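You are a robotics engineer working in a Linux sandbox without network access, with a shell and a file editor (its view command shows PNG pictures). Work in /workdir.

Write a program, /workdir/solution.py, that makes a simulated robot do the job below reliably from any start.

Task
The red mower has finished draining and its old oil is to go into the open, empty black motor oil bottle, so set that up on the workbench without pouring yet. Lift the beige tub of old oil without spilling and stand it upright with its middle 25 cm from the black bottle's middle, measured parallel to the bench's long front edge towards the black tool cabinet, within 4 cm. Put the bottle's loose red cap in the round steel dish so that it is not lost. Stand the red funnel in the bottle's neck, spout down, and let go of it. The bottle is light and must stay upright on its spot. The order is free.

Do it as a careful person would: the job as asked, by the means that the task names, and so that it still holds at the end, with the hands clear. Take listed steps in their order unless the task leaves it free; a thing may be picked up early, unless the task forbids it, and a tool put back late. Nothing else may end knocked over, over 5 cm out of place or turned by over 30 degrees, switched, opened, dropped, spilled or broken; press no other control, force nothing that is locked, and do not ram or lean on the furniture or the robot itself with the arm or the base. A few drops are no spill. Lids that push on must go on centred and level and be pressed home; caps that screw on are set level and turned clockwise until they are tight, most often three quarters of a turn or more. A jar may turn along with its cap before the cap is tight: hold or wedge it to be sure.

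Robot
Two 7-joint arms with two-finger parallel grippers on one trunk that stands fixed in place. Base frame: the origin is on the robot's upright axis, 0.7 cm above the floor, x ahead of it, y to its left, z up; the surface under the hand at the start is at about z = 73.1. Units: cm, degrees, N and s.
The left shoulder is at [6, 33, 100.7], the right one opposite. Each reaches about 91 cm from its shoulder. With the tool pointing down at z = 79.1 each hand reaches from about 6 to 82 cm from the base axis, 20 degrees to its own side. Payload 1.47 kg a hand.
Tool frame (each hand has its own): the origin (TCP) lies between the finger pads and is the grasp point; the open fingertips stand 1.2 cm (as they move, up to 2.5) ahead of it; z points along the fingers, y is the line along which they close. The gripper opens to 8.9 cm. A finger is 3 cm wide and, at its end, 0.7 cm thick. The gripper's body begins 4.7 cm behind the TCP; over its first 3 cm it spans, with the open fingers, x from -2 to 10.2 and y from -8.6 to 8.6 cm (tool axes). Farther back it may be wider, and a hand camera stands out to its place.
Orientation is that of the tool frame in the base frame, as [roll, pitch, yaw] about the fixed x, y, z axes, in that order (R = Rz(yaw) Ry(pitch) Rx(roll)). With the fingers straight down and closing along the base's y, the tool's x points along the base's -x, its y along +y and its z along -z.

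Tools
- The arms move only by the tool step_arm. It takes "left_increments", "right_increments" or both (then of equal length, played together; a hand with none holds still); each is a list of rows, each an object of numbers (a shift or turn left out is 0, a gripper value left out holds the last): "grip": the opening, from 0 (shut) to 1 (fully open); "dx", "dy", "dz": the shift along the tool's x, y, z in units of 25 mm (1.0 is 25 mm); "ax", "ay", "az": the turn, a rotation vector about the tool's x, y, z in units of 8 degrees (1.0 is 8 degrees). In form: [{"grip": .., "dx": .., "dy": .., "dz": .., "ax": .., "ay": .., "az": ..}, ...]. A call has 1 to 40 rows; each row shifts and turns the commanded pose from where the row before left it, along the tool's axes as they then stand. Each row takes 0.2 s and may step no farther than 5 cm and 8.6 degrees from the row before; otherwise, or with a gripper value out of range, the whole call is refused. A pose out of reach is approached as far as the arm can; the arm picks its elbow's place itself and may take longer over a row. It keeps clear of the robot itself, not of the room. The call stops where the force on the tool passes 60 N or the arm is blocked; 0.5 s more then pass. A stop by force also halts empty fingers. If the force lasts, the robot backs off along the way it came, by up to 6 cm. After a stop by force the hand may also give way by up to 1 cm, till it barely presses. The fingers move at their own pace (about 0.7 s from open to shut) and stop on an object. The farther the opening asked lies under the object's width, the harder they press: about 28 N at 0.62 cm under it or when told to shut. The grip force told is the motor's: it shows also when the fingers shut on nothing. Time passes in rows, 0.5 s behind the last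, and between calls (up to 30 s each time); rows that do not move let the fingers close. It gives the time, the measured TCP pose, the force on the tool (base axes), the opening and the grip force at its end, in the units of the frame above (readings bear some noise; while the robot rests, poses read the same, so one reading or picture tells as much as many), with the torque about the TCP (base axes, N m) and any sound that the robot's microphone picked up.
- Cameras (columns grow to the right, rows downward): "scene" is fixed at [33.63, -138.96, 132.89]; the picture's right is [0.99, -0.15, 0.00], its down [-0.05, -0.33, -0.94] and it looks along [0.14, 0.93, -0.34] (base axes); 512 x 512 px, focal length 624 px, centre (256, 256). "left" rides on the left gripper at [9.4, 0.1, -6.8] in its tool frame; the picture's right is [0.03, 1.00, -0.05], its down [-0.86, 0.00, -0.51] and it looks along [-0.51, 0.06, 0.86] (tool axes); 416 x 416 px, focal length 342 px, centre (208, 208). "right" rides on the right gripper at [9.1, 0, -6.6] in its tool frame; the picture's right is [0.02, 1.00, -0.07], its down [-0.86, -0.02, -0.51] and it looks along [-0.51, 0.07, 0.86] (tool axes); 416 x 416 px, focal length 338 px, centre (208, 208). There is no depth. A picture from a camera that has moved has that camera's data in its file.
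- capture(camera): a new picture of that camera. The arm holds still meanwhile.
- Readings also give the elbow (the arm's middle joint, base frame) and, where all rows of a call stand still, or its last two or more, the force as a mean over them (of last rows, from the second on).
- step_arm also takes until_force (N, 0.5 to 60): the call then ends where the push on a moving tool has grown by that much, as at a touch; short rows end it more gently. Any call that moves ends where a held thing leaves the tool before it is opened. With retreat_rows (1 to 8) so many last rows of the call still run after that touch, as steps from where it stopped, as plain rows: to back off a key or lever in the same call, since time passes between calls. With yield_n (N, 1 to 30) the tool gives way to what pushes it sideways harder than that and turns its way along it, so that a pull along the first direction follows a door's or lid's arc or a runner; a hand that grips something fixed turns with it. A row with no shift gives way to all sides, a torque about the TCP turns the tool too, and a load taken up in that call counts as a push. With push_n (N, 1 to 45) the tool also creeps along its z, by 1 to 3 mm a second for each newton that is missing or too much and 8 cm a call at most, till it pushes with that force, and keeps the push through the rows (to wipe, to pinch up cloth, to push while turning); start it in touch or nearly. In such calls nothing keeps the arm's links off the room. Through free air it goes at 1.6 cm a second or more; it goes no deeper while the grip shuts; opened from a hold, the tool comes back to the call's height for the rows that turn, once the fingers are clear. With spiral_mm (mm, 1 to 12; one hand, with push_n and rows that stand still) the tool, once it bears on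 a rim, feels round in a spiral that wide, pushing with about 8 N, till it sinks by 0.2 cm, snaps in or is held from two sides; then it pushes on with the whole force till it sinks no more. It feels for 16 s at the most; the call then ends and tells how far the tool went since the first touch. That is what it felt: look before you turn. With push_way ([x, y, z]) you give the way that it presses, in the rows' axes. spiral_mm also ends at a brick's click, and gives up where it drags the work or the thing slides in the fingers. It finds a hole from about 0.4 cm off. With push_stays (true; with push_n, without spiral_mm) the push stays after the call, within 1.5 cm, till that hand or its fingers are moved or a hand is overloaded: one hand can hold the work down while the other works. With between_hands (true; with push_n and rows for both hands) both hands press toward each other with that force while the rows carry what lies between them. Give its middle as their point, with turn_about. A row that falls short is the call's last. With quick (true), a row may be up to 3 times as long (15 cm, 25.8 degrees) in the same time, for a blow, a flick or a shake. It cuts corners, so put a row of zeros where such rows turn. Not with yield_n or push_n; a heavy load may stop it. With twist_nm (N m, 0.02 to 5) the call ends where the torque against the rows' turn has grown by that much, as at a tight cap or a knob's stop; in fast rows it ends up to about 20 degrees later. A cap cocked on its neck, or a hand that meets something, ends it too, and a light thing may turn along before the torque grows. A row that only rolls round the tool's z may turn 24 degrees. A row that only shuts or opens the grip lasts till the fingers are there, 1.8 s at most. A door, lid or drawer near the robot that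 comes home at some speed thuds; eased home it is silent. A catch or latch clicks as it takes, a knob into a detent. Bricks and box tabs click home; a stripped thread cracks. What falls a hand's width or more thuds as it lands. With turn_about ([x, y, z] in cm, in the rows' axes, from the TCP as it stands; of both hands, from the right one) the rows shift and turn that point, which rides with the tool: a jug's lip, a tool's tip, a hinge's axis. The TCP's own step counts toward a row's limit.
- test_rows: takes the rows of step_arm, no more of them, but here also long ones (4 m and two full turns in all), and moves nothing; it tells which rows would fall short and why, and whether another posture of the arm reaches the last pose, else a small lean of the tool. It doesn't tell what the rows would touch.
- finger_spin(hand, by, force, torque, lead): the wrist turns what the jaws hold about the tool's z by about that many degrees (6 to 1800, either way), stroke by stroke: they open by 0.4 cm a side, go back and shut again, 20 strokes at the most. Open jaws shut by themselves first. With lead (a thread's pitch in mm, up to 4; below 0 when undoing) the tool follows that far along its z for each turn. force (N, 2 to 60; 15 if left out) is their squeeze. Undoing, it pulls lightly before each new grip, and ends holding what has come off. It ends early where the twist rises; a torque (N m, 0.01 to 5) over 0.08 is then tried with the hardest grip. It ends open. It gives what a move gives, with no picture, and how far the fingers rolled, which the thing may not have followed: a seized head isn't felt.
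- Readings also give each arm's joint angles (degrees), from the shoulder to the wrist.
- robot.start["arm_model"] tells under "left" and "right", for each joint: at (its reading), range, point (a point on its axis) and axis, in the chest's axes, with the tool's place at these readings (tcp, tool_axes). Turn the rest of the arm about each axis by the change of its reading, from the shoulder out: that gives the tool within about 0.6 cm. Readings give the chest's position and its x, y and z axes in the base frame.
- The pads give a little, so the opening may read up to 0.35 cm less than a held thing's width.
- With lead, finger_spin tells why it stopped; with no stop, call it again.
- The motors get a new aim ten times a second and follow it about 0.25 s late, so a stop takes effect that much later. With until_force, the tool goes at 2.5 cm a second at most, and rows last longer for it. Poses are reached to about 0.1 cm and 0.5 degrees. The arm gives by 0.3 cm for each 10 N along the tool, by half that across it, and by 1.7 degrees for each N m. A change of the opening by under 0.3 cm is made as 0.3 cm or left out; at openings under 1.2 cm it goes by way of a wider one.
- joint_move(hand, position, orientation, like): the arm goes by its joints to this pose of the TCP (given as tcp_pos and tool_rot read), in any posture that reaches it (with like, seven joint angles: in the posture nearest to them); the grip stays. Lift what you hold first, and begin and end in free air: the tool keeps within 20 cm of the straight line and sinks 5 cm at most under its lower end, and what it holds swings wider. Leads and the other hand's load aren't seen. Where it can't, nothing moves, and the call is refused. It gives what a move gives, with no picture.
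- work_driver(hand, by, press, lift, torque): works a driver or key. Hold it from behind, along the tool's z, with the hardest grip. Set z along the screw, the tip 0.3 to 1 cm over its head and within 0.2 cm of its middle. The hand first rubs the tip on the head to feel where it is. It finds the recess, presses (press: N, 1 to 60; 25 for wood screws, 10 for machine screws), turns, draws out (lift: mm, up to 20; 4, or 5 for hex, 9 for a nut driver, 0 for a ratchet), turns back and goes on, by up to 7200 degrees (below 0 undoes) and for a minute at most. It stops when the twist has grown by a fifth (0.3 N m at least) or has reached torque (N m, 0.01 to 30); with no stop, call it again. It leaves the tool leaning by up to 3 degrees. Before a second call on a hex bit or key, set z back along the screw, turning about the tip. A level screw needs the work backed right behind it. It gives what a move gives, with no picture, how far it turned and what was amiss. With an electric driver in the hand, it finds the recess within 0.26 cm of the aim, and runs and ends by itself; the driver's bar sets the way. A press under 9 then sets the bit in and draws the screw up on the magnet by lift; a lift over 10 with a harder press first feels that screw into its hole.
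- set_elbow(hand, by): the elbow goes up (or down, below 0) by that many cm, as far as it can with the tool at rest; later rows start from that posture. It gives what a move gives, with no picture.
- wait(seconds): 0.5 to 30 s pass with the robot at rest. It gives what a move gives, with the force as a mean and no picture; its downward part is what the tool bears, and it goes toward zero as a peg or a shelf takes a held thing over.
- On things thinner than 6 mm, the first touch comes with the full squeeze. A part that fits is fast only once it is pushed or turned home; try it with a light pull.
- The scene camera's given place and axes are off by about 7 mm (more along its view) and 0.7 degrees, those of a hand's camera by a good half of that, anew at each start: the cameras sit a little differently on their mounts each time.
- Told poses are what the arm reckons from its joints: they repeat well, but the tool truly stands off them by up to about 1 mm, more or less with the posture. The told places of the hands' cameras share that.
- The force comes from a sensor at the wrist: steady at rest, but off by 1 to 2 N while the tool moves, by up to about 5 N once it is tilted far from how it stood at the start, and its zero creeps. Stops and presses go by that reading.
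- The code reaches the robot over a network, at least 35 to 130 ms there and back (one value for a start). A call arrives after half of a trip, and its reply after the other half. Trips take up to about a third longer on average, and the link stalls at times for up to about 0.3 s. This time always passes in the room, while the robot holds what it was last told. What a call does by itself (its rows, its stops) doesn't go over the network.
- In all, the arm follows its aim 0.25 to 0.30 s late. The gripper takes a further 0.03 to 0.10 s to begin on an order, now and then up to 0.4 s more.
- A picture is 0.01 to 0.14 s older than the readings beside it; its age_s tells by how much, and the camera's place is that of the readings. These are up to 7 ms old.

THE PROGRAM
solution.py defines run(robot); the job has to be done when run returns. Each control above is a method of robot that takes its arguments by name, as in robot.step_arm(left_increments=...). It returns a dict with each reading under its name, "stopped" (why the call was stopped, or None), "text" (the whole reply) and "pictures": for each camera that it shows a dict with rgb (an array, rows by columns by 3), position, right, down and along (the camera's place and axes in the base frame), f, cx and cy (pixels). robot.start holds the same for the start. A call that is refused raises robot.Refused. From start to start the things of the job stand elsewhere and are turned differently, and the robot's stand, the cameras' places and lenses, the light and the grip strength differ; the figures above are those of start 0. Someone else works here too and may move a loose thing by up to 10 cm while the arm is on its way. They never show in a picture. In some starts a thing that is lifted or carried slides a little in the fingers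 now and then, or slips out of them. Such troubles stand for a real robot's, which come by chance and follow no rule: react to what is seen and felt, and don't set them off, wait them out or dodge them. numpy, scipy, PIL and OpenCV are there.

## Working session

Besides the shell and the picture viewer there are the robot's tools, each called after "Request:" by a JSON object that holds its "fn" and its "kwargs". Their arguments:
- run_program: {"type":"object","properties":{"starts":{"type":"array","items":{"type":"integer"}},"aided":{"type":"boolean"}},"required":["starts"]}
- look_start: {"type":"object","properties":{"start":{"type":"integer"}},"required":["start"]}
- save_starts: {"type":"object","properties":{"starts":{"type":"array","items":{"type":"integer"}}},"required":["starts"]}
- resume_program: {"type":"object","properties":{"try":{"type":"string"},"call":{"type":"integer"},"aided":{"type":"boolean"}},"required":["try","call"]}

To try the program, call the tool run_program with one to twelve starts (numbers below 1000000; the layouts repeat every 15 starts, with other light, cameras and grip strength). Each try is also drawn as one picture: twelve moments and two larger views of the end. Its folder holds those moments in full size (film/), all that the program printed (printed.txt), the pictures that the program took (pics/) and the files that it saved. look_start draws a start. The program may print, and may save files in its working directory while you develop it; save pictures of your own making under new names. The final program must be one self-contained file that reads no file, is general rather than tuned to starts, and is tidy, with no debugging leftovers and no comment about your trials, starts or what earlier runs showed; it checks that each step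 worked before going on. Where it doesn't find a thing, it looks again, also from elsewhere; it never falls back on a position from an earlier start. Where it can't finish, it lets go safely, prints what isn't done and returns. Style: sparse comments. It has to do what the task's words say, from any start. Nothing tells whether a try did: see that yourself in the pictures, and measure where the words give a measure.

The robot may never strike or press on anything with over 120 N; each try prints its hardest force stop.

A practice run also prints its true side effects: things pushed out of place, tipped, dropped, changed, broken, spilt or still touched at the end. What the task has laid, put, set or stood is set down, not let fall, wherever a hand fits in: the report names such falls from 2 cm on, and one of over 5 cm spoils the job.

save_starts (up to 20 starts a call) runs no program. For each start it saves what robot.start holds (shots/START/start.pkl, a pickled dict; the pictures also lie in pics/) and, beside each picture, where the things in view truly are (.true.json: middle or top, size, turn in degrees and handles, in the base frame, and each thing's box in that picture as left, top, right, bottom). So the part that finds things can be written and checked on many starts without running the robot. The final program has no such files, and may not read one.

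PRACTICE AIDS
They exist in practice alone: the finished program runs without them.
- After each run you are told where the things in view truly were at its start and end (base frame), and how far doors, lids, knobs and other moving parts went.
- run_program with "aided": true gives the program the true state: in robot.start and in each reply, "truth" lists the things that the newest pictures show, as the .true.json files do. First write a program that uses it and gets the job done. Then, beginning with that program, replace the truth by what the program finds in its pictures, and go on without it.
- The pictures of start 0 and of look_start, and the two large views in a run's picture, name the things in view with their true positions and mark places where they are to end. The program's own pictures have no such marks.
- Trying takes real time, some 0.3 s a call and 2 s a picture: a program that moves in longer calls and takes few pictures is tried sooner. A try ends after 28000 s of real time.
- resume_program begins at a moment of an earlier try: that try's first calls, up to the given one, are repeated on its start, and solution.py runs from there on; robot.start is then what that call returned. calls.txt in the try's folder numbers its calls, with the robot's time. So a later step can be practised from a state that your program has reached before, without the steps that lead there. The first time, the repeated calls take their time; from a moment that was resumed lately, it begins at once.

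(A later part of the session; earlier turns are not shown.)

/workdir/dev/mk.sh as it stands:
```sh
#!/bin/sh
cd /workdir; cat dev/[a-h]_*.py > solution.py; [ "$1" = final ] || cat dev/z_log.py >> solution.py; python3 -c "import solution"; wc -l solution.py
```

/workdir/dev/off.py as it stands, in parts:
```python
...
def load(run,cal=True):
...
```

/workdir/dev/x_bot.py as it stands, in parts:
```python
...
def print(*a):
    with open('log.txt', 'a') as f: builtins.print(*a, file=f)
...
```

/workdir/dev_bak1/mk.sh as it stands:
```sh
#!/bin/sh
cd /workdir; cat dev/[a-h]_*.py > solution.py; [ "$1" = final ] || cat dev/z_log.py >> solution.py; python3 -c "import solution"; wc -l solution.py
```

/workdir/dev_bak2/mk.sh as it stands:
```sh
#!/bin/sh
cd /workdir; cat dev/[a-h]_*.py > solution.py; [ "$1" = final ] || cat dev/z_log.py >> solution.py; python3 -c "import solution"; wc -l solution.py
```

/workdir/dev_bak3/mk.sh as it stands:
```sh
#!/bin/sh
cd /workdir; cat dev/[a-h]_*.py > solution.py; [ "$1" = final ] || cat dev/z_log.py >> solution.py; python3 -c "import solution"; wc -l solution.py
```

View /workdir/runs/030_start150/film.png

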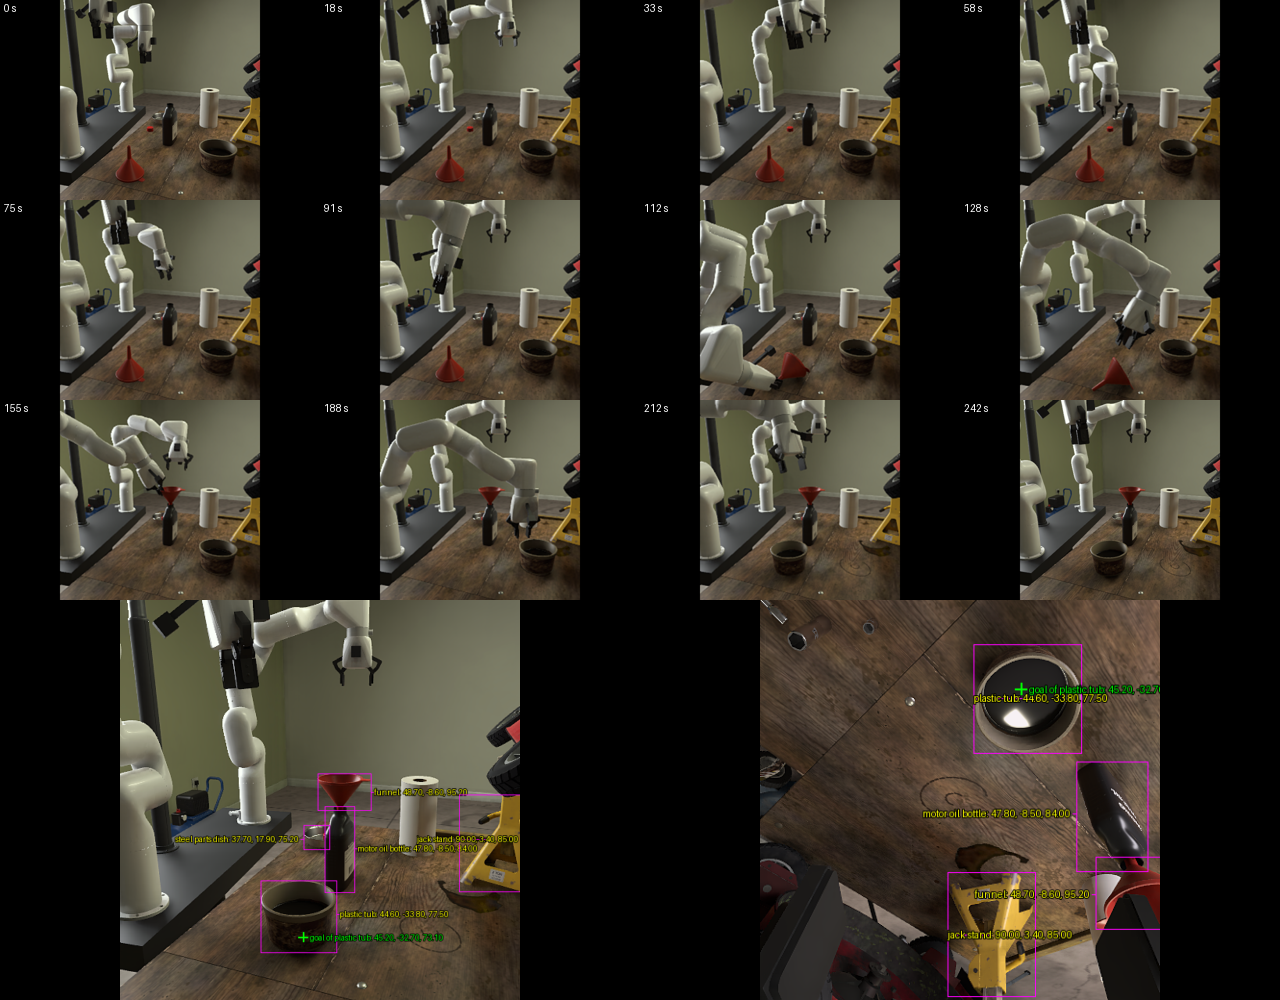

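```bash
cd /workdir && sh dev/mk.sh final && cp solution.py solution_v1.py && grep -nE "truth|pickle|open\(|_log" solution.py; grep -n "#" solution.py | cut -c1-130; python3 -m pyflakes solution.py 2>/dev/null
```

```text
1724 solution.py
27:# The tipped mower overhangs the bench beyond this distance from the front edge and above this height.
30:# Chrome tools mirror the wood and escape the height map, so their corner of the bench is shunned.
33:# Tool position, yaw and lean for the first look round; each hand's last pose is also where it parks.
50:# ---------------------------------------------------------------- geometry
188:# ---------------------------------------------------------------- pictures
413:# ---------------------------------------------------------------- round things
622:# ---------------------------------------------------------------- finding things
818:# ---------------------------------------------------------------- obstacles
904:# ---------------------------------------------------------------- the arms
1165:# ---------------------------------------------------------------- the job
1218:    # ------------------------------------------------------------ looking
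1297:    # ------------------------------------------------------------ handling
1359:    # ------------------------------------------------------------ the cap
1413:    # ------------------------------------------------------------ the funnel
1645:    # ------------------------------------------------------------ the tub
1686:    # ------------------------------------------------------------ all of it
```

Request:
{"fn": "run_program", "kwargs": {"starts": [200,201,202,203,204,205,206,207,208,209,210,211]}}

```text
start 200: the program ran to its end; ended at 256 s after 147 calls; force stops 0; side effects: none; picture: runs/031_start200/film.png
truly, at the start (base frame, cm): funnel middle [52.2, -11.2, 81.1], turned 135.0 degrees; motor oil bottle middle [45.7, 6.0, 85.9], turned -87.0 degrees; jack stand middle [85.3, 23.5, 87.0], turned -107.0 degrees; lid middle [30.1, 12.1, 76.1], turned -85.0 degrees; steel parts dish middle [41.1, 44.7, 77.1], turned -165.0 degrees; plastic tub middle [70.8, -10.6, 79.4], turned -101.0 degrees; workbench top top [57.6, -23.8, 75.0], turned -87.0 degrees
truly, at the end (base frame, cm): funnel middle [45.7, 5.0, 97.2], turned -87.0 degrees; motor oil bottle middle [45.7, 6.0, 85.9], turned -87.0 degrees; jack stand middle [85.3, 23.5, 87.0], turned -107.0 degrees; lid middle [41.2, 44.6, 77.5], turned -85.0 degrees; steel parts dish middle [41.1, 44.7, 77.1], turned -165.0 degrees; plastic tub middle [46.9, -19.2, 79.4], turned -101.0 degrees; workbench top top [57.6, -23.8, 75.0], turned -87.0 degrees
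truly, parts that move: red mower rear right wheel turns from 0 (shut) to 360 (open) degrees: -0 at the start, -0 to -0 on the way, -0 at the end; jack stand post slides from 0 (shut) to 129 (open) mm: 25.4 at the start, 25.4 to 25.4 on the way, 25.4 at the end; jack stand release lever turns from 0 (shut) to 48 (open) degrees: -0 at the start, -0 to -0 on the way, -0 at the end; red mower front right wheel turns from 0 (shut) to 360 (open) degrees: -0 at the start, -0 to -0 on the way, -0 at the end; red mower oil drain boss slides from 0 (shut) to 0 (open) mm: 0 at the start, 0 to 0 on the way, 0 at the end; red mower crankshaft hub turns from 0 (shut) to 360 (open) degrees: 0 at the start, 0 to 0 on the way, 0 at the end; red mower primer bulb slides from 0 (shut) to 7 (open) mm: -0 at the start, -0 to -0 on the way, -0 at the end

start 201: the program ran to its end; ended at 244 s after 142 calls; force stops 0; side effects: none; picture: runs/031_start201/film.png
truly, at the start (base frame, cm): funnel middle [48.8, -27.8, 84.1], turned 84.0 degrees; motor oil bottle middle [56.2, 8.7, 89.1], turned -84.0 degrees; jack stand middle [86.4, 27.9, 90.2], turned -104.0 degrees; lid middle [28.5, 13.9, 78.8], turned -87.0 degrees; steel parts dish middle [29.6, 34.3, 79.8], turned -47.0 degrees; plastic tub middle [72.3, -7.8, 82.1], turned -93.0 degrees; workbench top top [59.9, -23.0, 77.7], turned -84.0 degrees
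truly, at the end (base frame, cm): funnel middle [57.1, 9.3, 100.9], turned 36.0 degrees; motor oil bottle middle [56.2, 8.7, 89.1], turned -84.0 degrees; jack stand middle [86.4, 27.9, 90.2], turned -104.0 degrees; lid middle [30.2, 34.3, 80.2], turned -87.0 degrees; steel parts dish middle [29.6, 34.3, 79.8], turned -47.0 degrees; plastic tub middle [58.7, -16.0, 82.1], turned -92.0 degrees; workbench top top [59.9, -23.0, 77.7], turned -84.0 degrees; kitchen roll middle [52.1, 39.8, 89.4], turned 5.0 degrees; red mower rear right wheel middle [85.2, 34.6, 121.4], turned to -0.0 degrees (shut 0.0, open 360.0)
truly, parts that move: red mower rear right wheel turns from 0 (shut) to 360 (open) degrees: -0 at the start, -0 to -0 on the way, -0 at the end; jack stand post slides from 0 (shut) to 135 (open) mm: 26.6 at the start, 26.6 to 26.6 on the way, 26.6 at the end; jack stand release lever turns from 0 (shut) to 48 (open) degrees: -0 at the start, -0 to -0 on the way, -0 at the end; red mower front right wheel turns from 0 (shut) to 360 (open) degrees: -0 at the start, -0 to -0 on the way, -0 at the end; red mower crankshaft hub turns from 0 (shut) to 360 (open) degrees: -0 at the start, -0 to -0 on the way, -0 at the end

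start 202: the program ran to its end; ended at 258 s after 151 calls; force stops 0; side effects: none; picture: runs/031_start202/film.png
truly, at the start (base frame, cm): funnel middle [29.7, -17.1, 79.4], turned 158.0 degrees; motor oil bottle middle [61.9, 2.0, 84.2], turned -94.0 degrees; jack stand middle [89.9, 16.4, 85.3], turned -114.0 degrees; lid middle [32.5, 11.6, 74.4], turned -99.0 degrees; steel parts dish middle [48.2, 36.2, 75.4], turned -134.0 degrees; plastic tub middle [71.8, -14.5, 77.6], turned -106.0 degrees; workbench top top [56.7, -27.0, 73.3], turned -94.0 degrees
truly, at the end (base frame, cm): funnel middle [62.3, 1.0, 95.5], turned -65.0 degrees; motor oil bottle middle [61.9, 1.9, 84.2], turned -94.0 degrees; jack stand middle [89.9, 16.4, 85.3], turned -114.0 degrees; lid middle [48.4, 36.0, 75.8], turned -107.0 degrees; steel parts dish middle [48.2, 36.2, 75.4], turned -134.0 degrees; plastic tub middle [59.7, -23.0, 77.6], turned -106.0 degrees; workbench top top [56.7, -27.0, 73.3], turned -94.0 degrees
truly, parts that move: red mower rear right wheel turns from 0 (shut) to 360 (open) degrees: -0 at the start, -0 to -0 on the way, -0 at the end; red mower front right wheel turns from 0 (shut) to 360 (open) degrees: -0 at the start, -0 to -0 on the way, -0 at the end; jack stand release lever turns from 0 (shut) to 48 (open) degrees: -0 at the start, -0 to -0 on the way, -0 at the end; jack stand post slides from 0 (shut) to 129 (open) mm: 25.3 at the start, 25.3 to 25.3 on the way, 25.3 at the end; red mower primer bulb slides from 0 (shut) to 7 (open) mm: -0 at the start, -0 to -0 on the way, -0 at the end

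start 203: the program ran to its end; ended at 303 s after 190 calls; force stops 0; side effects: none; picture: runs/031_start203/film.png
truly, at the start (base frame, cm): funnel middle [39.1, -26.6, 80.6], turned 157.0 degrees; motor oil bottle middle [49.0, 1.3, 85.4], turned -88.0 degrees; jack stand middle [86.7, 17.9, 86.4], turned -108.0 degrees; lid middle [31.1, 7.6, 75.6], turned -94.0 degrees; steel parts dish middle [32.3, 37.6, 76.5], turned -161.0 degrees; plastic tub middle [71.0, -15.9, 78.8], turned -97.0 degrees; workbench top top [57.6, -28.5, 74.5], turned -88.0 degrees
truly, at the end (base frame, cm): funnel middle [48.5, 2.2, 96.6], turned 121.0 degrees; motor oil bottle middle [49.0, 1.3, 85.4], turned -89.0 degrees; jack stand middle [86.7, 17.9, 86.4], turned -108.0 degrees; lid middle [32.3, 37.5, 76.9], turned -59.0 degrees; steel parts dish middle [32.3, 37.6, 76.5], turned -161.0 degrees; plastic tub middle [49.5, -23.9, 78.8], turned -96.0 degrees; workbench top top [57.6, -28.5, 74.5], turned -88.0 degrees
truly, parts that move: red mower rear right wheel turns from 0 (shut) to 360 (open) degrees: -0 at the start, -0 to -0 on the way, -0 at the end; jack stand post slides from 0 (shut) to 129 (open) mm: 25.4 at the start, 25.4 to 25.4 on the way, 25.4 at the end; jack stand release lever turns from 0 (shut) to 48 (open) degrees: -0 at the start, -0 to -0 on the way, -0 at the end; red mower front right wheel turns from 0 (shut) to 360 (open) degrees: -0 at the start, -0 to -0 on the way, -0 at the end; red mower crankshaft hub turns from 0 (shut) to 360 (open) degrees: -0 at the start, -0 to -0 on the way, -0 at the end

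start 204: the program ran to its end; ended at 358 s after 177 calls; force stops 0; side effects: none; picture: runs/031_start204/film.png
truly, at the start (base frame, cm): funnel middle [27.2, -34.8, 80.4], turned -79.0 degrees; motor oil bottle middle [54.2, 9.2, 85.2], turned -89.0 degrees; jack stand middle [83.7, 24.4, 86.2], turned -109.0 degrees; lid middle [28.3, 14.0, 75.3], turned -87.0 degrees; steel parts dish middle [36.9, 2.9, 76.3], turned 25.0 degrees; plastic tub middle [69.3, -8.5, 78.8], turned -104.0 degrees; workbench top top [54.6, -21.9, 74.3], turned -89.0 degrees; lid middle [40.8, -49.5, 91.1], turned 131.0 degrees
truly, at the end (base frame, cm): funnel middle [46.8, -2.3, 78.1], turned -61.0 degrees; motor oil bottle middle [54.4, 9.6, 85.2], turned -89.0 degrees; jack stand middle [83.7, 24.4, 86.2], turned -109.0 degrees; lid middle [28.3, 14.0, 75.3], turned -87.0 degrees; steel parts dish middle [36.9, 2.9, 76.3], turned 25.0 degrees; plastic tub middle [69.3, -8.5, 78.8], turned -104.0 degrees; workbench top top [54.6, -21.9, 74.3], turned -89.0 degrees; lid middle [40.8, -49.5, 91.1], turned 131.0 degrees; red mower rear right wheel middle [83.1, 30.8, 115.9], turned to 0.0 degrees (shut 0.0, open 360.0); spray can middle [40.8, -49.5, 83.0], turned 131.0 degrees; jack stand post middle [83.5, 24.4, 96.5], slid to 2.54 (shut 0.0, open 12.9); lid middle [49.7, 32.4, 89.2], turned -96.0 degrees; red mower front right wheel middle [84.4, -21.7, 115.9], turned to 0.0 degrees (shut 0.0, open 360.0)
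truly, parts that move: red mower rear right wheel turns from 0 (shut) to 360 (open) degrees: 0 at the start, 0 to 0 on the way, 0 at the end; red mower front right wheel turns from 0 (shut) to 360 (open) degrees: 0 at the start, 0 to 0 on the way, 0 at the end; jack stand post slides from 0 (shut) to 129 (open) mm: 25.4 at the start, 25.4 to 25.4 on the way, 25.4 at the end; jack stand release lever turns from 0 (shut) to 48 (open) degrees: -0 at the start, -0 to -0 on the way, -0 at the end; red mower oil drain boss slides from 0 (shut) to 0 (open) mm: 0 at the start, 0 to 0 on the way, 0 at the end; red mower crankshaft hub turns from 0 (shut) to 360 (open) degrees: -0 at the start, -0 to -0 on the way, -0 at the end
solution.py:651: RuntimeWarning: invalid value encountered in divide
  field /= np.maximum(count, min(3, len(views)))
Not done: the cap is not in the dish: the dish was not found
Not done: the funnel does not stand in the bottle: the bottle was not found
Not done: the tub does not stand at its place: the tub was not found

start 205: the program ran to its end; ended at 261 s after 146 calls; force stops 0; side effects: none; picture: runs/031_start205/film.png
truly, at the start (base frame, cm): funnel middle [61.1, -26.7, 81.9], turned -55.0 degrees; motor oil bottle middle [53.2, -1.3, 86.8], turned -84.0 degrees; jack stand middle [96.2, 18.7, 87.9], turned -104.0 degrees; lid middle [40.2, 4.7, 76.7], turned -84.0 degrees; steel parts dish middle [63.9, 26.6, 77.7], turned 129.0 degrees; plastic tub middle [83.9, -16.7, 80.2], turned -101.0 degrees; workbench top top [70.1, -30.9, 75.6], turned -84.0 degrees
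truly, at the end (base frame, cm): funnel middle [54.0, -0.7, 98.3], turned 36.0 degrees; motor oil bottle middle [53.2, -1.3, 86.8], turned -84.0 degrees; jack stand middle [96.2, 18.7, 87.9], turned -104.0 degrees; lid middle [64.0, 26.6, 78.1], turned -84.0 degrees; steel parts dish middle [63.9, 26.6, 77.7], turned 129.0 degrees; plastic tub middle [55.6, -26.8, 80.2], turned -102.0 degrees; workbench top top [70.1, -30.9, 75.6], turned -84.0 degrees
truly, parts that move: red mower rear right wheel turns from 0 (shut) to 360 (open) degrees: -0 at the start, -0 to -0 on the way, -0 at the end; jack stand release lever turns from 0 (shut) to 48 (open) degrees: -0 at the start, -0 to -0 on the way, -0 at the end; jack stand post slides from 0 (shut) to 132 (open) mm: 26 at the start, 26 to 26 on the way, 26 at the end; red mower trailing shield turns from 0 (shut) to 80 (open) degrees: -0 at the start, -0 to -0 on the way, -0 at the end

start 206: the program ran to its end; ended at 239 s after 145 calls; force stops 0; side effects: none; picture: runs/031_start206/film.png
truly, at the start (base frame, cm): funnel middle [37.4, -8.7, 81.5], turned 92.0 degrees; motor oil bottle middle [55.4, 1.8, 86.4], turned -89.0 degrees; jack stand middle [86.0, 20.2, 87.5], turned -109.0 degrees; lid middle [28.5, 10.1, 76.3], turned -90.0 degrees; steel parts dish middle [45.3, 35.2, 77.3], turned -171.0 degrees; plastic tub middle [71.4, -13.2, 79.8], turned -95.0 degrees; workbench top top [56.2, -27.3, 75.2], turned -89.0 degrees
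truly, at the end (base frame, cm): funnel middle [55.9, 2.6, 97.9], turned 52.0 degrees; motor oil bottle middle [55.4, 1.8, 86.4], turned -89.0 degrees; jack stand middle [86.0, 20.2, 87.5], turned -109.0 degrees; lid middle [45.6, 35.3, 77.7], turned -90.0 degrees; steel parts dish middle [45.3, 35.2, 77.3], turned -171.0 degrees; plastic tub middle [55.8, -23.3, 79.8], turned -96.0 degrees; workbench top top [56.2, -27.3, 75.2], turned -89.0 degrees; paint can middle [42.1, -44.4, 83.1], turned 170.0 degrees; lid middle [65.4, 34.8, 90.5], turned -125.0 degrees
truly, parts that move: red mower rear right wheel turns from 0 (shut) to 360 (open) degrees: -0 at the start, -0 to -0 on the way, -0 at the end; jack stand post slides from 0 (shut) to 132 (open) mm: 26 at the start, 26 to 26 on the way, 26 at the end; jack stand release lever turns from 0 (shut) to 48 (open) degrees: -0 at the start, -0 to -0 on the way, -0 at the end; red mower front right wheel turns from 0 (shut) to 360 (open) degrees: -0 at the start, -0 to -0 on the way, -0 at the end; red mower crankshaft hub turns from 0 (shut) to 360 (open) degrees: 0 at the start, 0 to 0 on the way, 0 at the end

start 207: the program ran to its end; ended at 241 s after 145 calls; force stops 0; side effects: none; picture: runs/031_start207/film.png
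truly, at the start (base frame, cm): funnel middle [35.2, -14.4, 79.9], turned 8.0 degrees; motor oil bottle middle [44.1, 6.0, 84.7], turned -88.0 degrees; jack stand middle [90.4, 23.0, 85.8], turned -108.0 degrees; lid middle [33.6, 12.5, 74.9], turned -84.0 degrees; steel parts dish middle [54.4, 27.6, 75.9], turned 91.0 degrees; plastic tub middle [74.1, -9.0, 78.1], turned -91.0 degrees; workbench top top [61.8, -23.4, 73.9], turned -88.0 degrees; lid middle [57.1, -3.6, 88.7], turned -144.0 degrees
truly, at the end (base frame, cm): funnel middle [44.5, 6.8, 96.0], turned 62.0 degrees; motor oil bottle middle [44.1, 5.9, 84.7], turned -88.0 degrees; jack stand middle [90.4, 23.0, 85.8], turned -108.0 degrees; lid middle [54.9, 27.4, 76.3], turned -84.0 degrees; steel parts dish middle [54.4, 27.6, 75.9], turned 91.0 degrees; plastic tub middle [44.8, -19.1, 78.1], turned -90.0 degrees; workbench top top [61.8, -23.4, 73.9], turned -88.0 degrees; lid middle [49.7, 47.6, 88.7], turned 121.0 degrees; chain lube can middle [49.7, 47.6, 81.7], turned 121.0 degrees
truly, parts that move: red mower rear right wheel turns from 0 (shut) to 360 (open) degrees: -0 at the start, -0 to -0 on the way, -0 at the end; red mower front right wheel turns from 0 (shut) to 360 (open) degrees: -0 at the start, -0 to -0 on the way, -0 at the end; jack stand release lever turns from 0 (shut) to 48 (open) degrees: -0 at the start, -0 to -0 on the way, -0 at the end; jack stand post slides from 0 (shut) to 129 (open) mm: 25.3 at the start, 25.3 to 25.3 on the way, 25.3 at the end; red mower trailing shield turns from 0 (shut) to 80 (open) degrees: -0 at the start, -0 to -0 on the way, -0 at the end; red mower crankshaft hub turns from 0 (shut) to 360 (open) degrees: -0 at the start, -0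 to -0 on the way, -0 at the end

start 208: the program ran to its end; ended at 265 s after 147 calls; force stops 0; side effects: none; picture: runs/031_start208/film.png
truly, at the start (base frame, cm): funnel middle [31.7, -21.3, 82.9], turned -44.0 degrees; motor oil bottle middle [61.6, 15.2, 87.8], turned -83.0 degrees; jack stand middle [85.5, 32.7, 88.9], turned -103.0 degrees; lid middle [29.7, 17.7, 77.7], turned -83.0 degrees; steel parts dish middle [41.7, 47.9, 78.7], turned 142.0 degrees; plastic tub middle [73.1, -1.9, 81.0], turned -95.0 degrees; workbench top top [60.3, -17.3, 76.6], turned -83.0 degrees; lid middle [50.4, -37.9, 91.9], turned 22.0 degrees
truly, at the end (base frame, cm): funnel middle [62.6, 14.8, 99.3], turned -23.0 degrees; motor oil bottle middle [61.6, 15.2, 87.8], turned -83.0 degrees; jack stand middle [85.5, 32.7, 88.9], turned -103.0 degrees; lid middle [41.7, 47.6, 79.1], turned -83.0 degrees; steel parts dish middle [41.7, 47.9, 78.7], turned 142.0 degrees; plastic tub middle [64.3, -9.6, 81.0], turned -95.0 degrees; workbench top top [60.3, -17.3, 76.6], turned -83.0 degrees; lid middle [50.4, -37.9, 91.9], turned 22.0 degrees; chain lube can middle [50.4, -37.9, 84.7], turned 22.0 degrees; red mower rear right wheel middle [84.3, 39.2, 119.3], turned to -0.0 degrees (shut 0.0, open 360.0)
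truly, parts that move: red mower rear right wheel turns from 0 (shut) to 360 (open) degrees: -0 at the start, -0 to -0 on the way, -0 at the end; jack stand post slides from 0 (shut) to 132 (open) mm: 26 at the start, 26 to 26 on the way, 26 at the end; jack stand release lever turns from 0 (shut) to 48 (open) degrees: -0 at the start, -0 to -0 on the way, -0 at the end

start 209: the program ran to its end; ended at 301 s after 164 calls; force stops 0; side effects: none; picture: runs/031_start209/film.png
truly, at the start (base frame, cm): funnel middle [54.0, -34.1, 83.2], turned -152.0 degrees; motor oil bottle middle [57.9, 7.5, 88.1], turned -88.0 degrees; jack stand middle [98.5, 24.0, 89.2], turned -108.0 degrees; lid middle [41.9, 12.7, 78.0], turned -92.0 degrees; steel parts dish middle [49.8, 28.8, 79.0], turned 89.0 degrees; plastic tub middle [82.5, -9.1, 81.5], turned -103.0 degrees; workbench top top [69.3, -23.9, 76.9], turned -88.0 degrees
truly, at the end (base frame, cm): funnel middle [57.2, 8.2, 99.6], turned 137.0 degrees; motor oil bottle middle [57.9, 7.5, 88.1], turned -88.0 degrees; jack stand middle [98.5, 24.0, 89.2], turned -108.0 degrees; lid middle [49.8, 29.0, 79.4], turned -92.0 degrees; steel parts dish middle [49.8, 28.8, 79.0], turned 89.0 degrees; plastic tub middle [58.9, -17.2, 81.5], turned -94.0 degrees; workbench top top [69.3, -23.9, 76.9], turned -88.0 degrees; lid middle [70.5, 35.6, 92.2], turned -61.0 degrees
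truly, parts that move: jack stand release lever turns from 0 (shut) to 48 (open) degrees: -0 at the start, -0 to -0 on the way, -0 at the end; jack stand post slides from 0 (shut) to 132 (open) mm: 26 at the start, 26 to 26 on the way, 26 at the end; red mower rear right wheel turns from 0 (shut) to 360 (open) degrees: -0 at the start, -0 to -0 on the way, -0 at the end; red mower front right wheel turns from 0 (shut) to 360 (open) degrees: -0 at the start, -0 to -0 on the way, -0 at the end; red mower crankshaft hub turns from 0 (shut) to 360 (open) degrees: 0 at the start, 0 to 0 on the way, 0 at the end

start 210: the program ran to its end; ended at 372 s after 172 calls; force stops 0; side effects: none; picture: runs/031_start210/film.png
truly, at the start (base frame, cm): funnel middle [39.3, -40.2, 79.2], turned -25.0 degrees; motor oil bottle middle [47.8, -8.6, 84.0], turned -96.0 degrees; jack stand middle [90.0, 3.4, 85.0], turned -116.0 degrees; lid middle [33.5, 2.7, 74.2], turned -97.0 degrees; steel parts dish middle [37.7, 17.9, 75.2], turned 158.0 degrees; plastic tub middle [71.4, -25.9, 77.5], turned -112.0 degrees; workbench top top [55.2, -38.5, 73.1], turned -96.0 degrees
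truly, at the end (base frame, cm): funnel middle [48.7, -8.7, 95.2], turned -6.0 degrees; motor oil bottle middle [47.8, -8.6, 84.0], turned -96.0 degrees; jack stand middle [90.0, 3.4, 85.0], turned -116.0 degrees; lid middle [33.5, 2.7, 74.2], turned -97.0 degrees; steel parts dish middle [37.7, 17.9, 75.2], turned 158.0 degrees; plastic tub middle [45.1, -33.2, 77.5], turned -108.0 degrees; workbench top top [55.2, -38.5, 73.1], turned -96.0 degrees; jack stand post middle [89.8, 3.5, 95.2], slid to 2.53 (shut 0.0, open 12.8); jack stand release lever middle [87.8, 6.9, 90.1], turned to -0.0 degrees (shut 0.0, open 48.0); kitchen roll middle [66.2, 19.2, 84.5], turned -117.0 degrees; red mower rear right wheel middle [90.2, 9.9, 114.6], turned to -0.0 degrees (shut 0.0, open 360.0); red mower front right wheel middle [84.7, -42.1, 114.6], turned to -0.0 degrees (shut 0.0, open 360.0); red mower hub bolt middle [101.8, -17.7, 96.1], turned -96.0 degrees; red mower crankshaft hub middle [102.9, -17.8, 97.1], turned to 0.0 degrees (shut 0.0, open 360.0)
truly, parts that move: red mower rear right wheel turns from 0 (shut) to 360 (open) degrees: -0 at the start, -0 to -0 on the way, -0 at the end; red mower front right wheel turns from 0 (shut) to 360 (open) degrees: -0 at the start, -0 to -0 on the way, -0 at the end; jack stand post slides from 0 (shut) to 128 (open) mm: 25.3 at the start, 25.3 to 25.3 on the way, 25.3 at the end; jack stand release lever turns from 0 (shut) to 48 (open) degrees: -0 at the start, -0 to -0 on the way, -0 at the end; red mower crankshaft hub turns from 0 (shut) to 360 (open) degrees: 0 at the start, 0 to 0 on the way, 0 at the end
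solution.py:651: RuntimeWarning: invalid value encountered in divide
  field /= np.maximum(count, min(3, len(views)))
Not done: the cap is not in the dish: the dish was not found
Not done: the funnel does not stand in the bottle: the bottle was not found
Not done: the tub does not stand at its place: the tub was not found

start 211: the program ran to its end; ended at 283 s after 166 calls; force stops 0; side effects: none; picture: runs/031_start211/film.png
truly, at the start (base frame, cm): funnel middle [34.0, -33.4, 80.8], turned 150.0 degrees; motor oil bottle middle [44.3, -1.1, 85.6], turned -93.0 degrees; jack stand middle [88.5, 12.2, 86.6], turned -113.0 degrees; lid middle [31.8, 6.0, 75.8], turned -98.0 degrees; steel parts dish middle [32.4, 32.3, 76.7], turned 113.0 degrees; plastic tub middle [71.0, -20.1, 78.9], turned -109.0 degrees; workbench top top [55.8, -31.8, 74.7], turned -93.0 degrees
truly, at the end (base frame, cm): funnel middle [43.3, -1.1, 96.9], turned -179.0 degrees; motor oil bottle middle [44.3, -1.1, 85.6], turned -93.0 degrees; jack stand middle [88.5, 12.2, 86.6], turned -113.0 degrees; lid middle [32.7, 32.3, 77.1], turned -101.0 degrees; steel parts dish middle [32.4, 32.3, 76.7], turned 113.0 degrees; plastic tub middle [42.6, -26.1, 78.9], turned -111.0 degrees; workbench top top [55.8, -31.8, 74.7], turned -93.0 degrees; paint can middle [29.6, -57.8, 82.4], turned -132.0 degrees
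truly, parts that move: red mower rear right wheel turns from 0 (shut) to 360 (open) degrees: -0 at the start, -0 to -0 on the way, -0 at the end; red mower front right wheel turns from 0 (shut) to 360 (open) degrees: -0 at the start, -0 to -0 on the way, -0 at the end; jack stand release lever turns from 0 (shut) to 48 (open) degrees: -0 at the start, -0 to -0 on the way, -0 at the end; jack stand post slides from 0 (shut) to 129 (open) mm: 25.4 at the start, 25.4 to 25.4 on the way, 25.4 at the end; red mower crankshaft hub turns from 0 (shut) to 360 (open) degrees: -0 at the start, -0 to -0 on the way, -0 at the end
```

```bash
cd /workdir && for s in 204 210; do echo == $s; awk '{printf "%s:%s ", $1, substr($4,1,1)}' runs/031_start$s/calls.txt; echo; tail -4 runs/031_start$s/calls.txt; ls runs/031_start$s/pics | wc -l; done; ls runs/031_start204/pics | head -12; cat runs/031_start204/pics/$(ls runs/031_start204/pics | grep json | tail -1)
```

```text
== 204
1:j 2:j 3:c 4:j 5:c 6:j 7:c 8:j 9:c 10:j 11:c 12:j 13:c 14:j 15:c 16:j 17:c 18:j 19:c 20:j 21:c 22:j 23:c 24:j 25:c 26:j 27:c 28:j 29:c 30:s 31:c 32:j 33:s 34:c 35:j 36:s 37:c 38:s 39:c 40:s 41:s 42:c 43:j 44:s 45:c 46:j 47:s 48:c 49:s 50:c 51:j 52:c 53:s 54:c 55:s 56:c 57:s 58:c 59:s 60:c 61:s 62:c 63:s 64:c 65:s 66:c 67:j 68:c 69:s 70:c 71:s 72:c 73:s 74:c 75:s 76:c 77:s 78:c 79:s 80:c 81:s 82:c 83:s 84:c 85:s 86:s 87:c 88:j 89:s 90:c 91:j 92:s 93:c 94:s 95:c 96:s 97:c 98:j 99:c 100:s 101:c 102:j 103:c 104:j 105:c 106:s 107:c 108:s 109:c 110:s 111:c 112:s 113:c 114:s 115:c 116:s 117:c 118:s 119:c 120:j 121:c 122:s 123:c 124:s 125:c 126:s 127:c 128:s 129:c 130:s 131:c 132:s 133:c 134:s 135:c 136:s 137:c 138:s 139:c 140:s 141:c 142:j 143:s 144:c 145:j 146:c 147:s 148:j 149:s 150:c 151:s 152:s 153:s 154:s 155:s 156:s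 157:s 158:j 159:s 160:c 161:j 162:c 163:s 164:s 165:c 166:s 167:s 168:s 169:c 170:s 171:s 172:s 173:s 174:s 175:c 176:s 177:c 
174 354.5 s step_arm
175 354.6 s capture
176 357.8 s step_arm
177 357.8 s capture
156
== 210
1:j 2:j 3:c 4:j 5:c 6:j 7:c 8:j 9:c 10:j 11:c 12:j 13:c 14:j 15:c 16:j 17:c 18:j 19:c 20:j 21:c 22:j 23:c 24:j 25:c 26:j 27:c 28:j 29:c 30:s 31:c 32:j 33:s 34:c 35:j 36:s 37:c 38:s 39:c 40:s 41:s 42:c 43:j 44:c 45:s 46:c 47:j 48:c 49:s 50:c 51:j 52:s 53:c 54:s 55:s 56:c 57:s 58:c 59:s 60:s 61:c 62:j 63:s 64:c 65:j 66:s 67:c 68:s 69:c 70:s 71:s 72:c 73:j 74:s 75:c 76:j 77:s 78:c 79:s 80:c 81:s 82:s 83:c 84:j 85:s 86:c 87:s 88:c 89:j 90:c 91:s 92:c 93:s 94:c 95:s 96:c 97:s 98:c 99:s 100:s 101:c 102:s 103:s 104:s 105:s 106:s 107:s 108:s 109:s 110:c 111:j 112:c 113:s 114:s 115:c 116:s 117:s 118:s 119:c 120:s 121:j 122:s 123:s 124:c 125:c 126:s 127:c 128:c 129:s 130:s 131:c 132:c 133:s 134:s 135:s 136:c 137:c 138:s 139:s 140:s 141:c 142:s 143:s 144:s 145:c 146:s 147:c 148:j 149:s 150:c 151:s 152:s 153:j 154:s 155:c 156:s 157:s 158:s 159:s 160:s 161:s 162:s 163:s 164:s 165:c 166:j 167:c 168:s 169:c 170:s 171:j 172:c 
169 366.2 s capture
170 369.2 s step_arm
171 372.0 s joint_move
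172 372.1 s capture
134
000_left.json
000_left.png
000_right.json
000_right.png
000_scene.json
000_scene.png
004_left.json
004_left.png
006_left.json
006_left.png
008_left.json
008_left.png
{"position": [61.7, 14.21, 135.46], "right": [0.4029, -0.9143, -0.0402], "down": [-0.9014, -0.404, 0.1557], "along": [-0.1586, -0.0265, -0.987], "f": 413.9, "cx": 208.0, "cy": 208.0, "age_s": 0.021}
```

View /workdir/runs/031_start204/film.png

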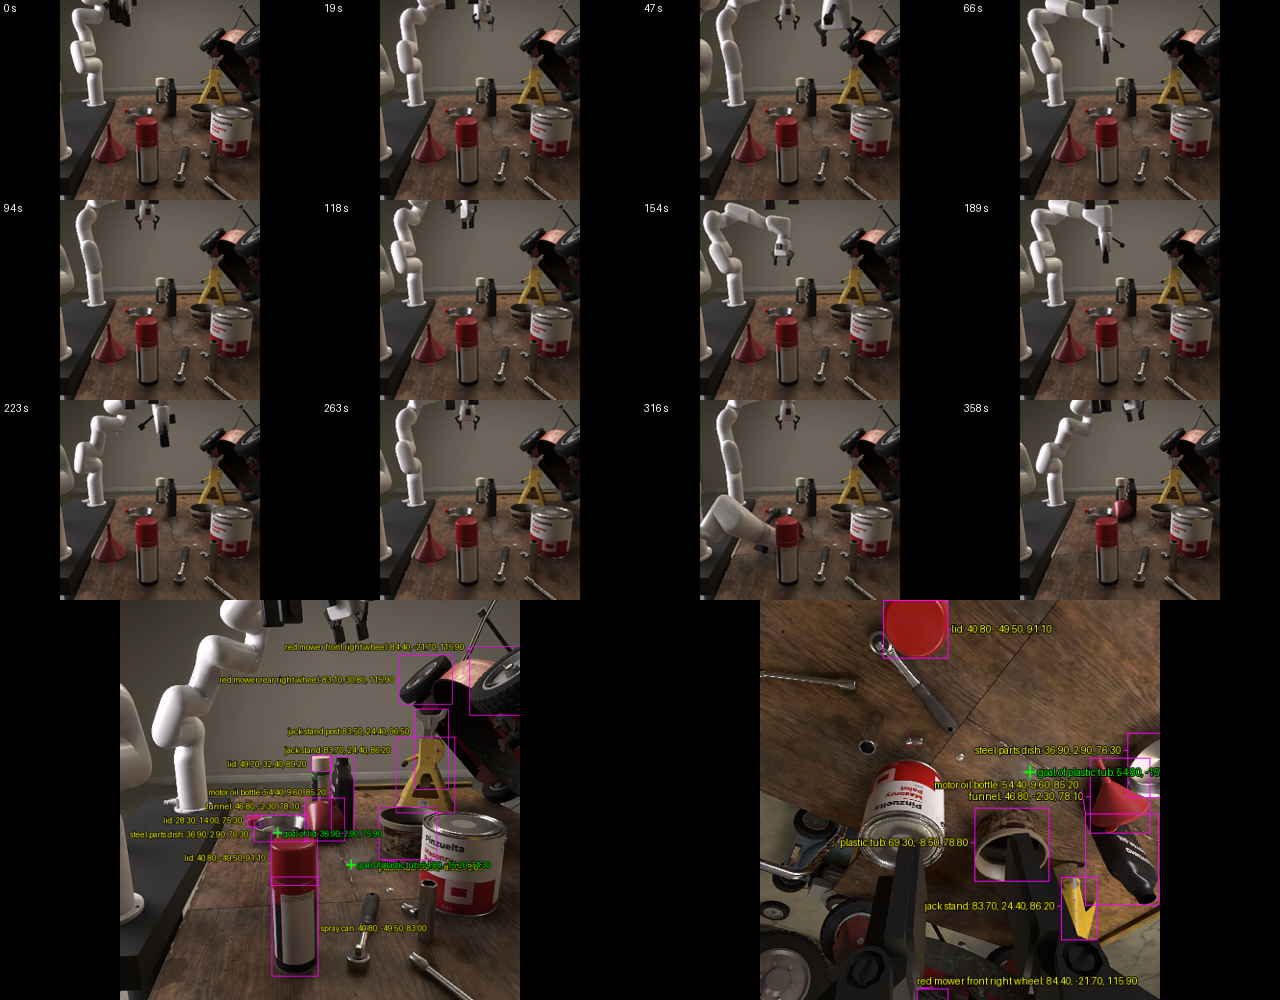

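```bash
cd /workdir && sh dev/mk.sh && python3 - <<'E'
import glob,json
out=[]
for d in sorted(glob.glob('runs/0[23]*')):
    try: out.append((json.load(open(d+'/pics/000_left.json'))['f'],json.load(open(d+'/pics/000_right.json'))['f'],d[14:]))
    except Exception: pass
print(*['%d/%d:%s'%o for o in sorted(set(out))[::3]])
print([o for o in out if o[2] in('204','210')])
E
```

```text
1799 solution.py
336/404:112 337/382:140 339/366:182 343/414:210 347/363:150 349/358:207 356/425:137 363/337:121 367/382:120 372/415:156 375/358:113 376/349:211 383/426:167 387/419:206 392/398:134 396/345:143 398/416:142 402/396:145 405/384:117 413/336:107 415/398:202 422/417:200
[(413.9, 354.2, '204'), (343.4, 414.2, '210')]
```

Request:
{"fn": "run_program", "kwargs": {"starts": [204,210], "aided": true}}

```text
start 204: the program ran to its end; ended at 546 s after 260 calls; force stops 0; side effects: none; picture: runs/032_start204/film.png
truly, at the start (base frame, cm): funnel middle [27.2, -34.8, 80.4], turned -79.0 degrees; motor oil bottle middle [54.2, 9.2, 85.2], turned -89.0 degrees; jack stand middle [83.7, 24.4, 86.2], turned -109.0 degrees; lid middle [28.3, 14.0, 75.3], turned -87.0 degrees; steel parts dish middle [36.9, 2.9, 76.3], turned 25.0 degrees; plastic tub middle [69.3, -8.5, 78.8], turned -104.0 degrees; workbench top top [54.6, -21.9, 74.3], turned -89.0 degrees; lid middle [40.8, -49.5, 91.1], turned 131.0 degrees
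truly, at the end (base frame, cm): funnel middle [55.3, 9.1, 96.4], turned 1.0 degrees; motor oil bottle middle [54.3, 9.1, 85.2], turned -89.0 degrees; jack stand middle [83.7, 24.4, 86.2], turned -109.0 degrees; lid middle [28.3, 14.0, 75.3], turned -87.0 degrees; steel parts dish middle [36.9, 2.9, 76.3], turned 25.0 degrees; plastic tub middle [54.2, -14.9, 78.8], turned -105.0 degrees; workbench top top [54.6, -21.9, 74.3], turned -89.0 degrees; lid middle [40.8, -49.5, 91.1], turned 131.0 degrees; lid middle [49.7, 32.4, 89.2], turned -96.0 degrees; spray can middle [40.8, -49.5, 83.0], turned 131.0 degrees; red mower rear right wheel middle [83.1, 30.8, 115.9], turned to 0.0 degrees (shut 0.0, open 360.0)
truly, parts that move: red mower rear right wheel turns from 0 (shut) to 360 (open) degrees: 0 at the start, 0 to 0 on the way, 0 at the end; red mower front right wheel turns from 0 (shut) to 360 (open) degrees: 0 at the start, 0 to 0 on the way, 0 at the end; jack stand post slides from 0 (shut) to 129 (open) mm: 25.4 at the start, 25.4 to 25.4 on the way, 25.4 at the end; jack stand release lever turns from 0 (shut) to 48 (open) degrees: -0 at the start, -0 to -0 on the way, -0 at the end; red mower oil drain boss slides from 0 (shut) to 0 (open) mm: 0 at the start, 0 to 0 on the way, 0 at the end; red mower crankshaft hub turns from 0 (shut) to 360 (open) degrees: -0 at the start, -0 to -0 on the way, -0 at the end
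Not done: the cap is not in the dish: there is no room to handle the cap

start 210: the program ran to its end; ended at 701 s after 376 calls; force stops 0; side effects: none; picture: runs/032_start210/film.png
truly, at the start (base frame, cm): funnel middle [39.3, -40.2, 79.2], turned -25.0 degrees; motor oil bottle middle [47.8, -8.6, 84.0], turned -96.0 degrees; jack stand middle [90.0, 3.4, 85.0], turned -116.0 degrees; lid middle [33.5, 2.7, 74.2], turned -97.0 degrees; steel parts dish middle [37.7, 17.9, 75.2], turned 158.0 degrees; plastic tub middle [71.4, -25.9, 77.5], turned -112.0 degrees; workbench top top [55.2, -38.5, 73.1], turned -96.0 degrees
truly, at the end (base frame, cm): funnel middle [48.3, -7.8, 95.2], turned 55.0 degrees; motor oil bottle middle [47.8, -8.6, 84.0], turned -96.0 degrees; jack stand middle [90.0, 3.4, 85.0], turned -116.0 degrees; lid middle [33.5, 2.7, 74.2], turned -97.0 degrees; steel parts dish middle [37.7, 17.9, 75.2], turned 158.0 degrees; plastic tub middle [44.9, -33.2, 77.5], turned -113.0 degrees; workbench top top [55.2, -38.5, 73.1], turned -96.0 degrees
truly, parts that move: red mower rear right wheel turns from 0 (shut) to 360 (open) degrees: -0 at the start, -0 to -0 on the way, -0 at the end; red mower front right wheel turns from 0 (shut) to 360 (open) degrees: -0 at the start, -0 to -0 on the way, -0 at the end; jack stand post slides from 0 (shut) to 128 (open) mm: 25.3 at the start, 25.3 to 25.3 on the way, 25.3 at the end; jack stand release lever turns from 0 (shut) to 48 (open) degrees: -0 at the start, -0 to -0 on the way, -0 at the end; red mower crankshaft hub turns from 0 (shut) to 360 (open) degrees: 0 at the start, 0 to 0 on the way, 0 at the end
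Not done: the cap is not in the dish: the dish was not found
```

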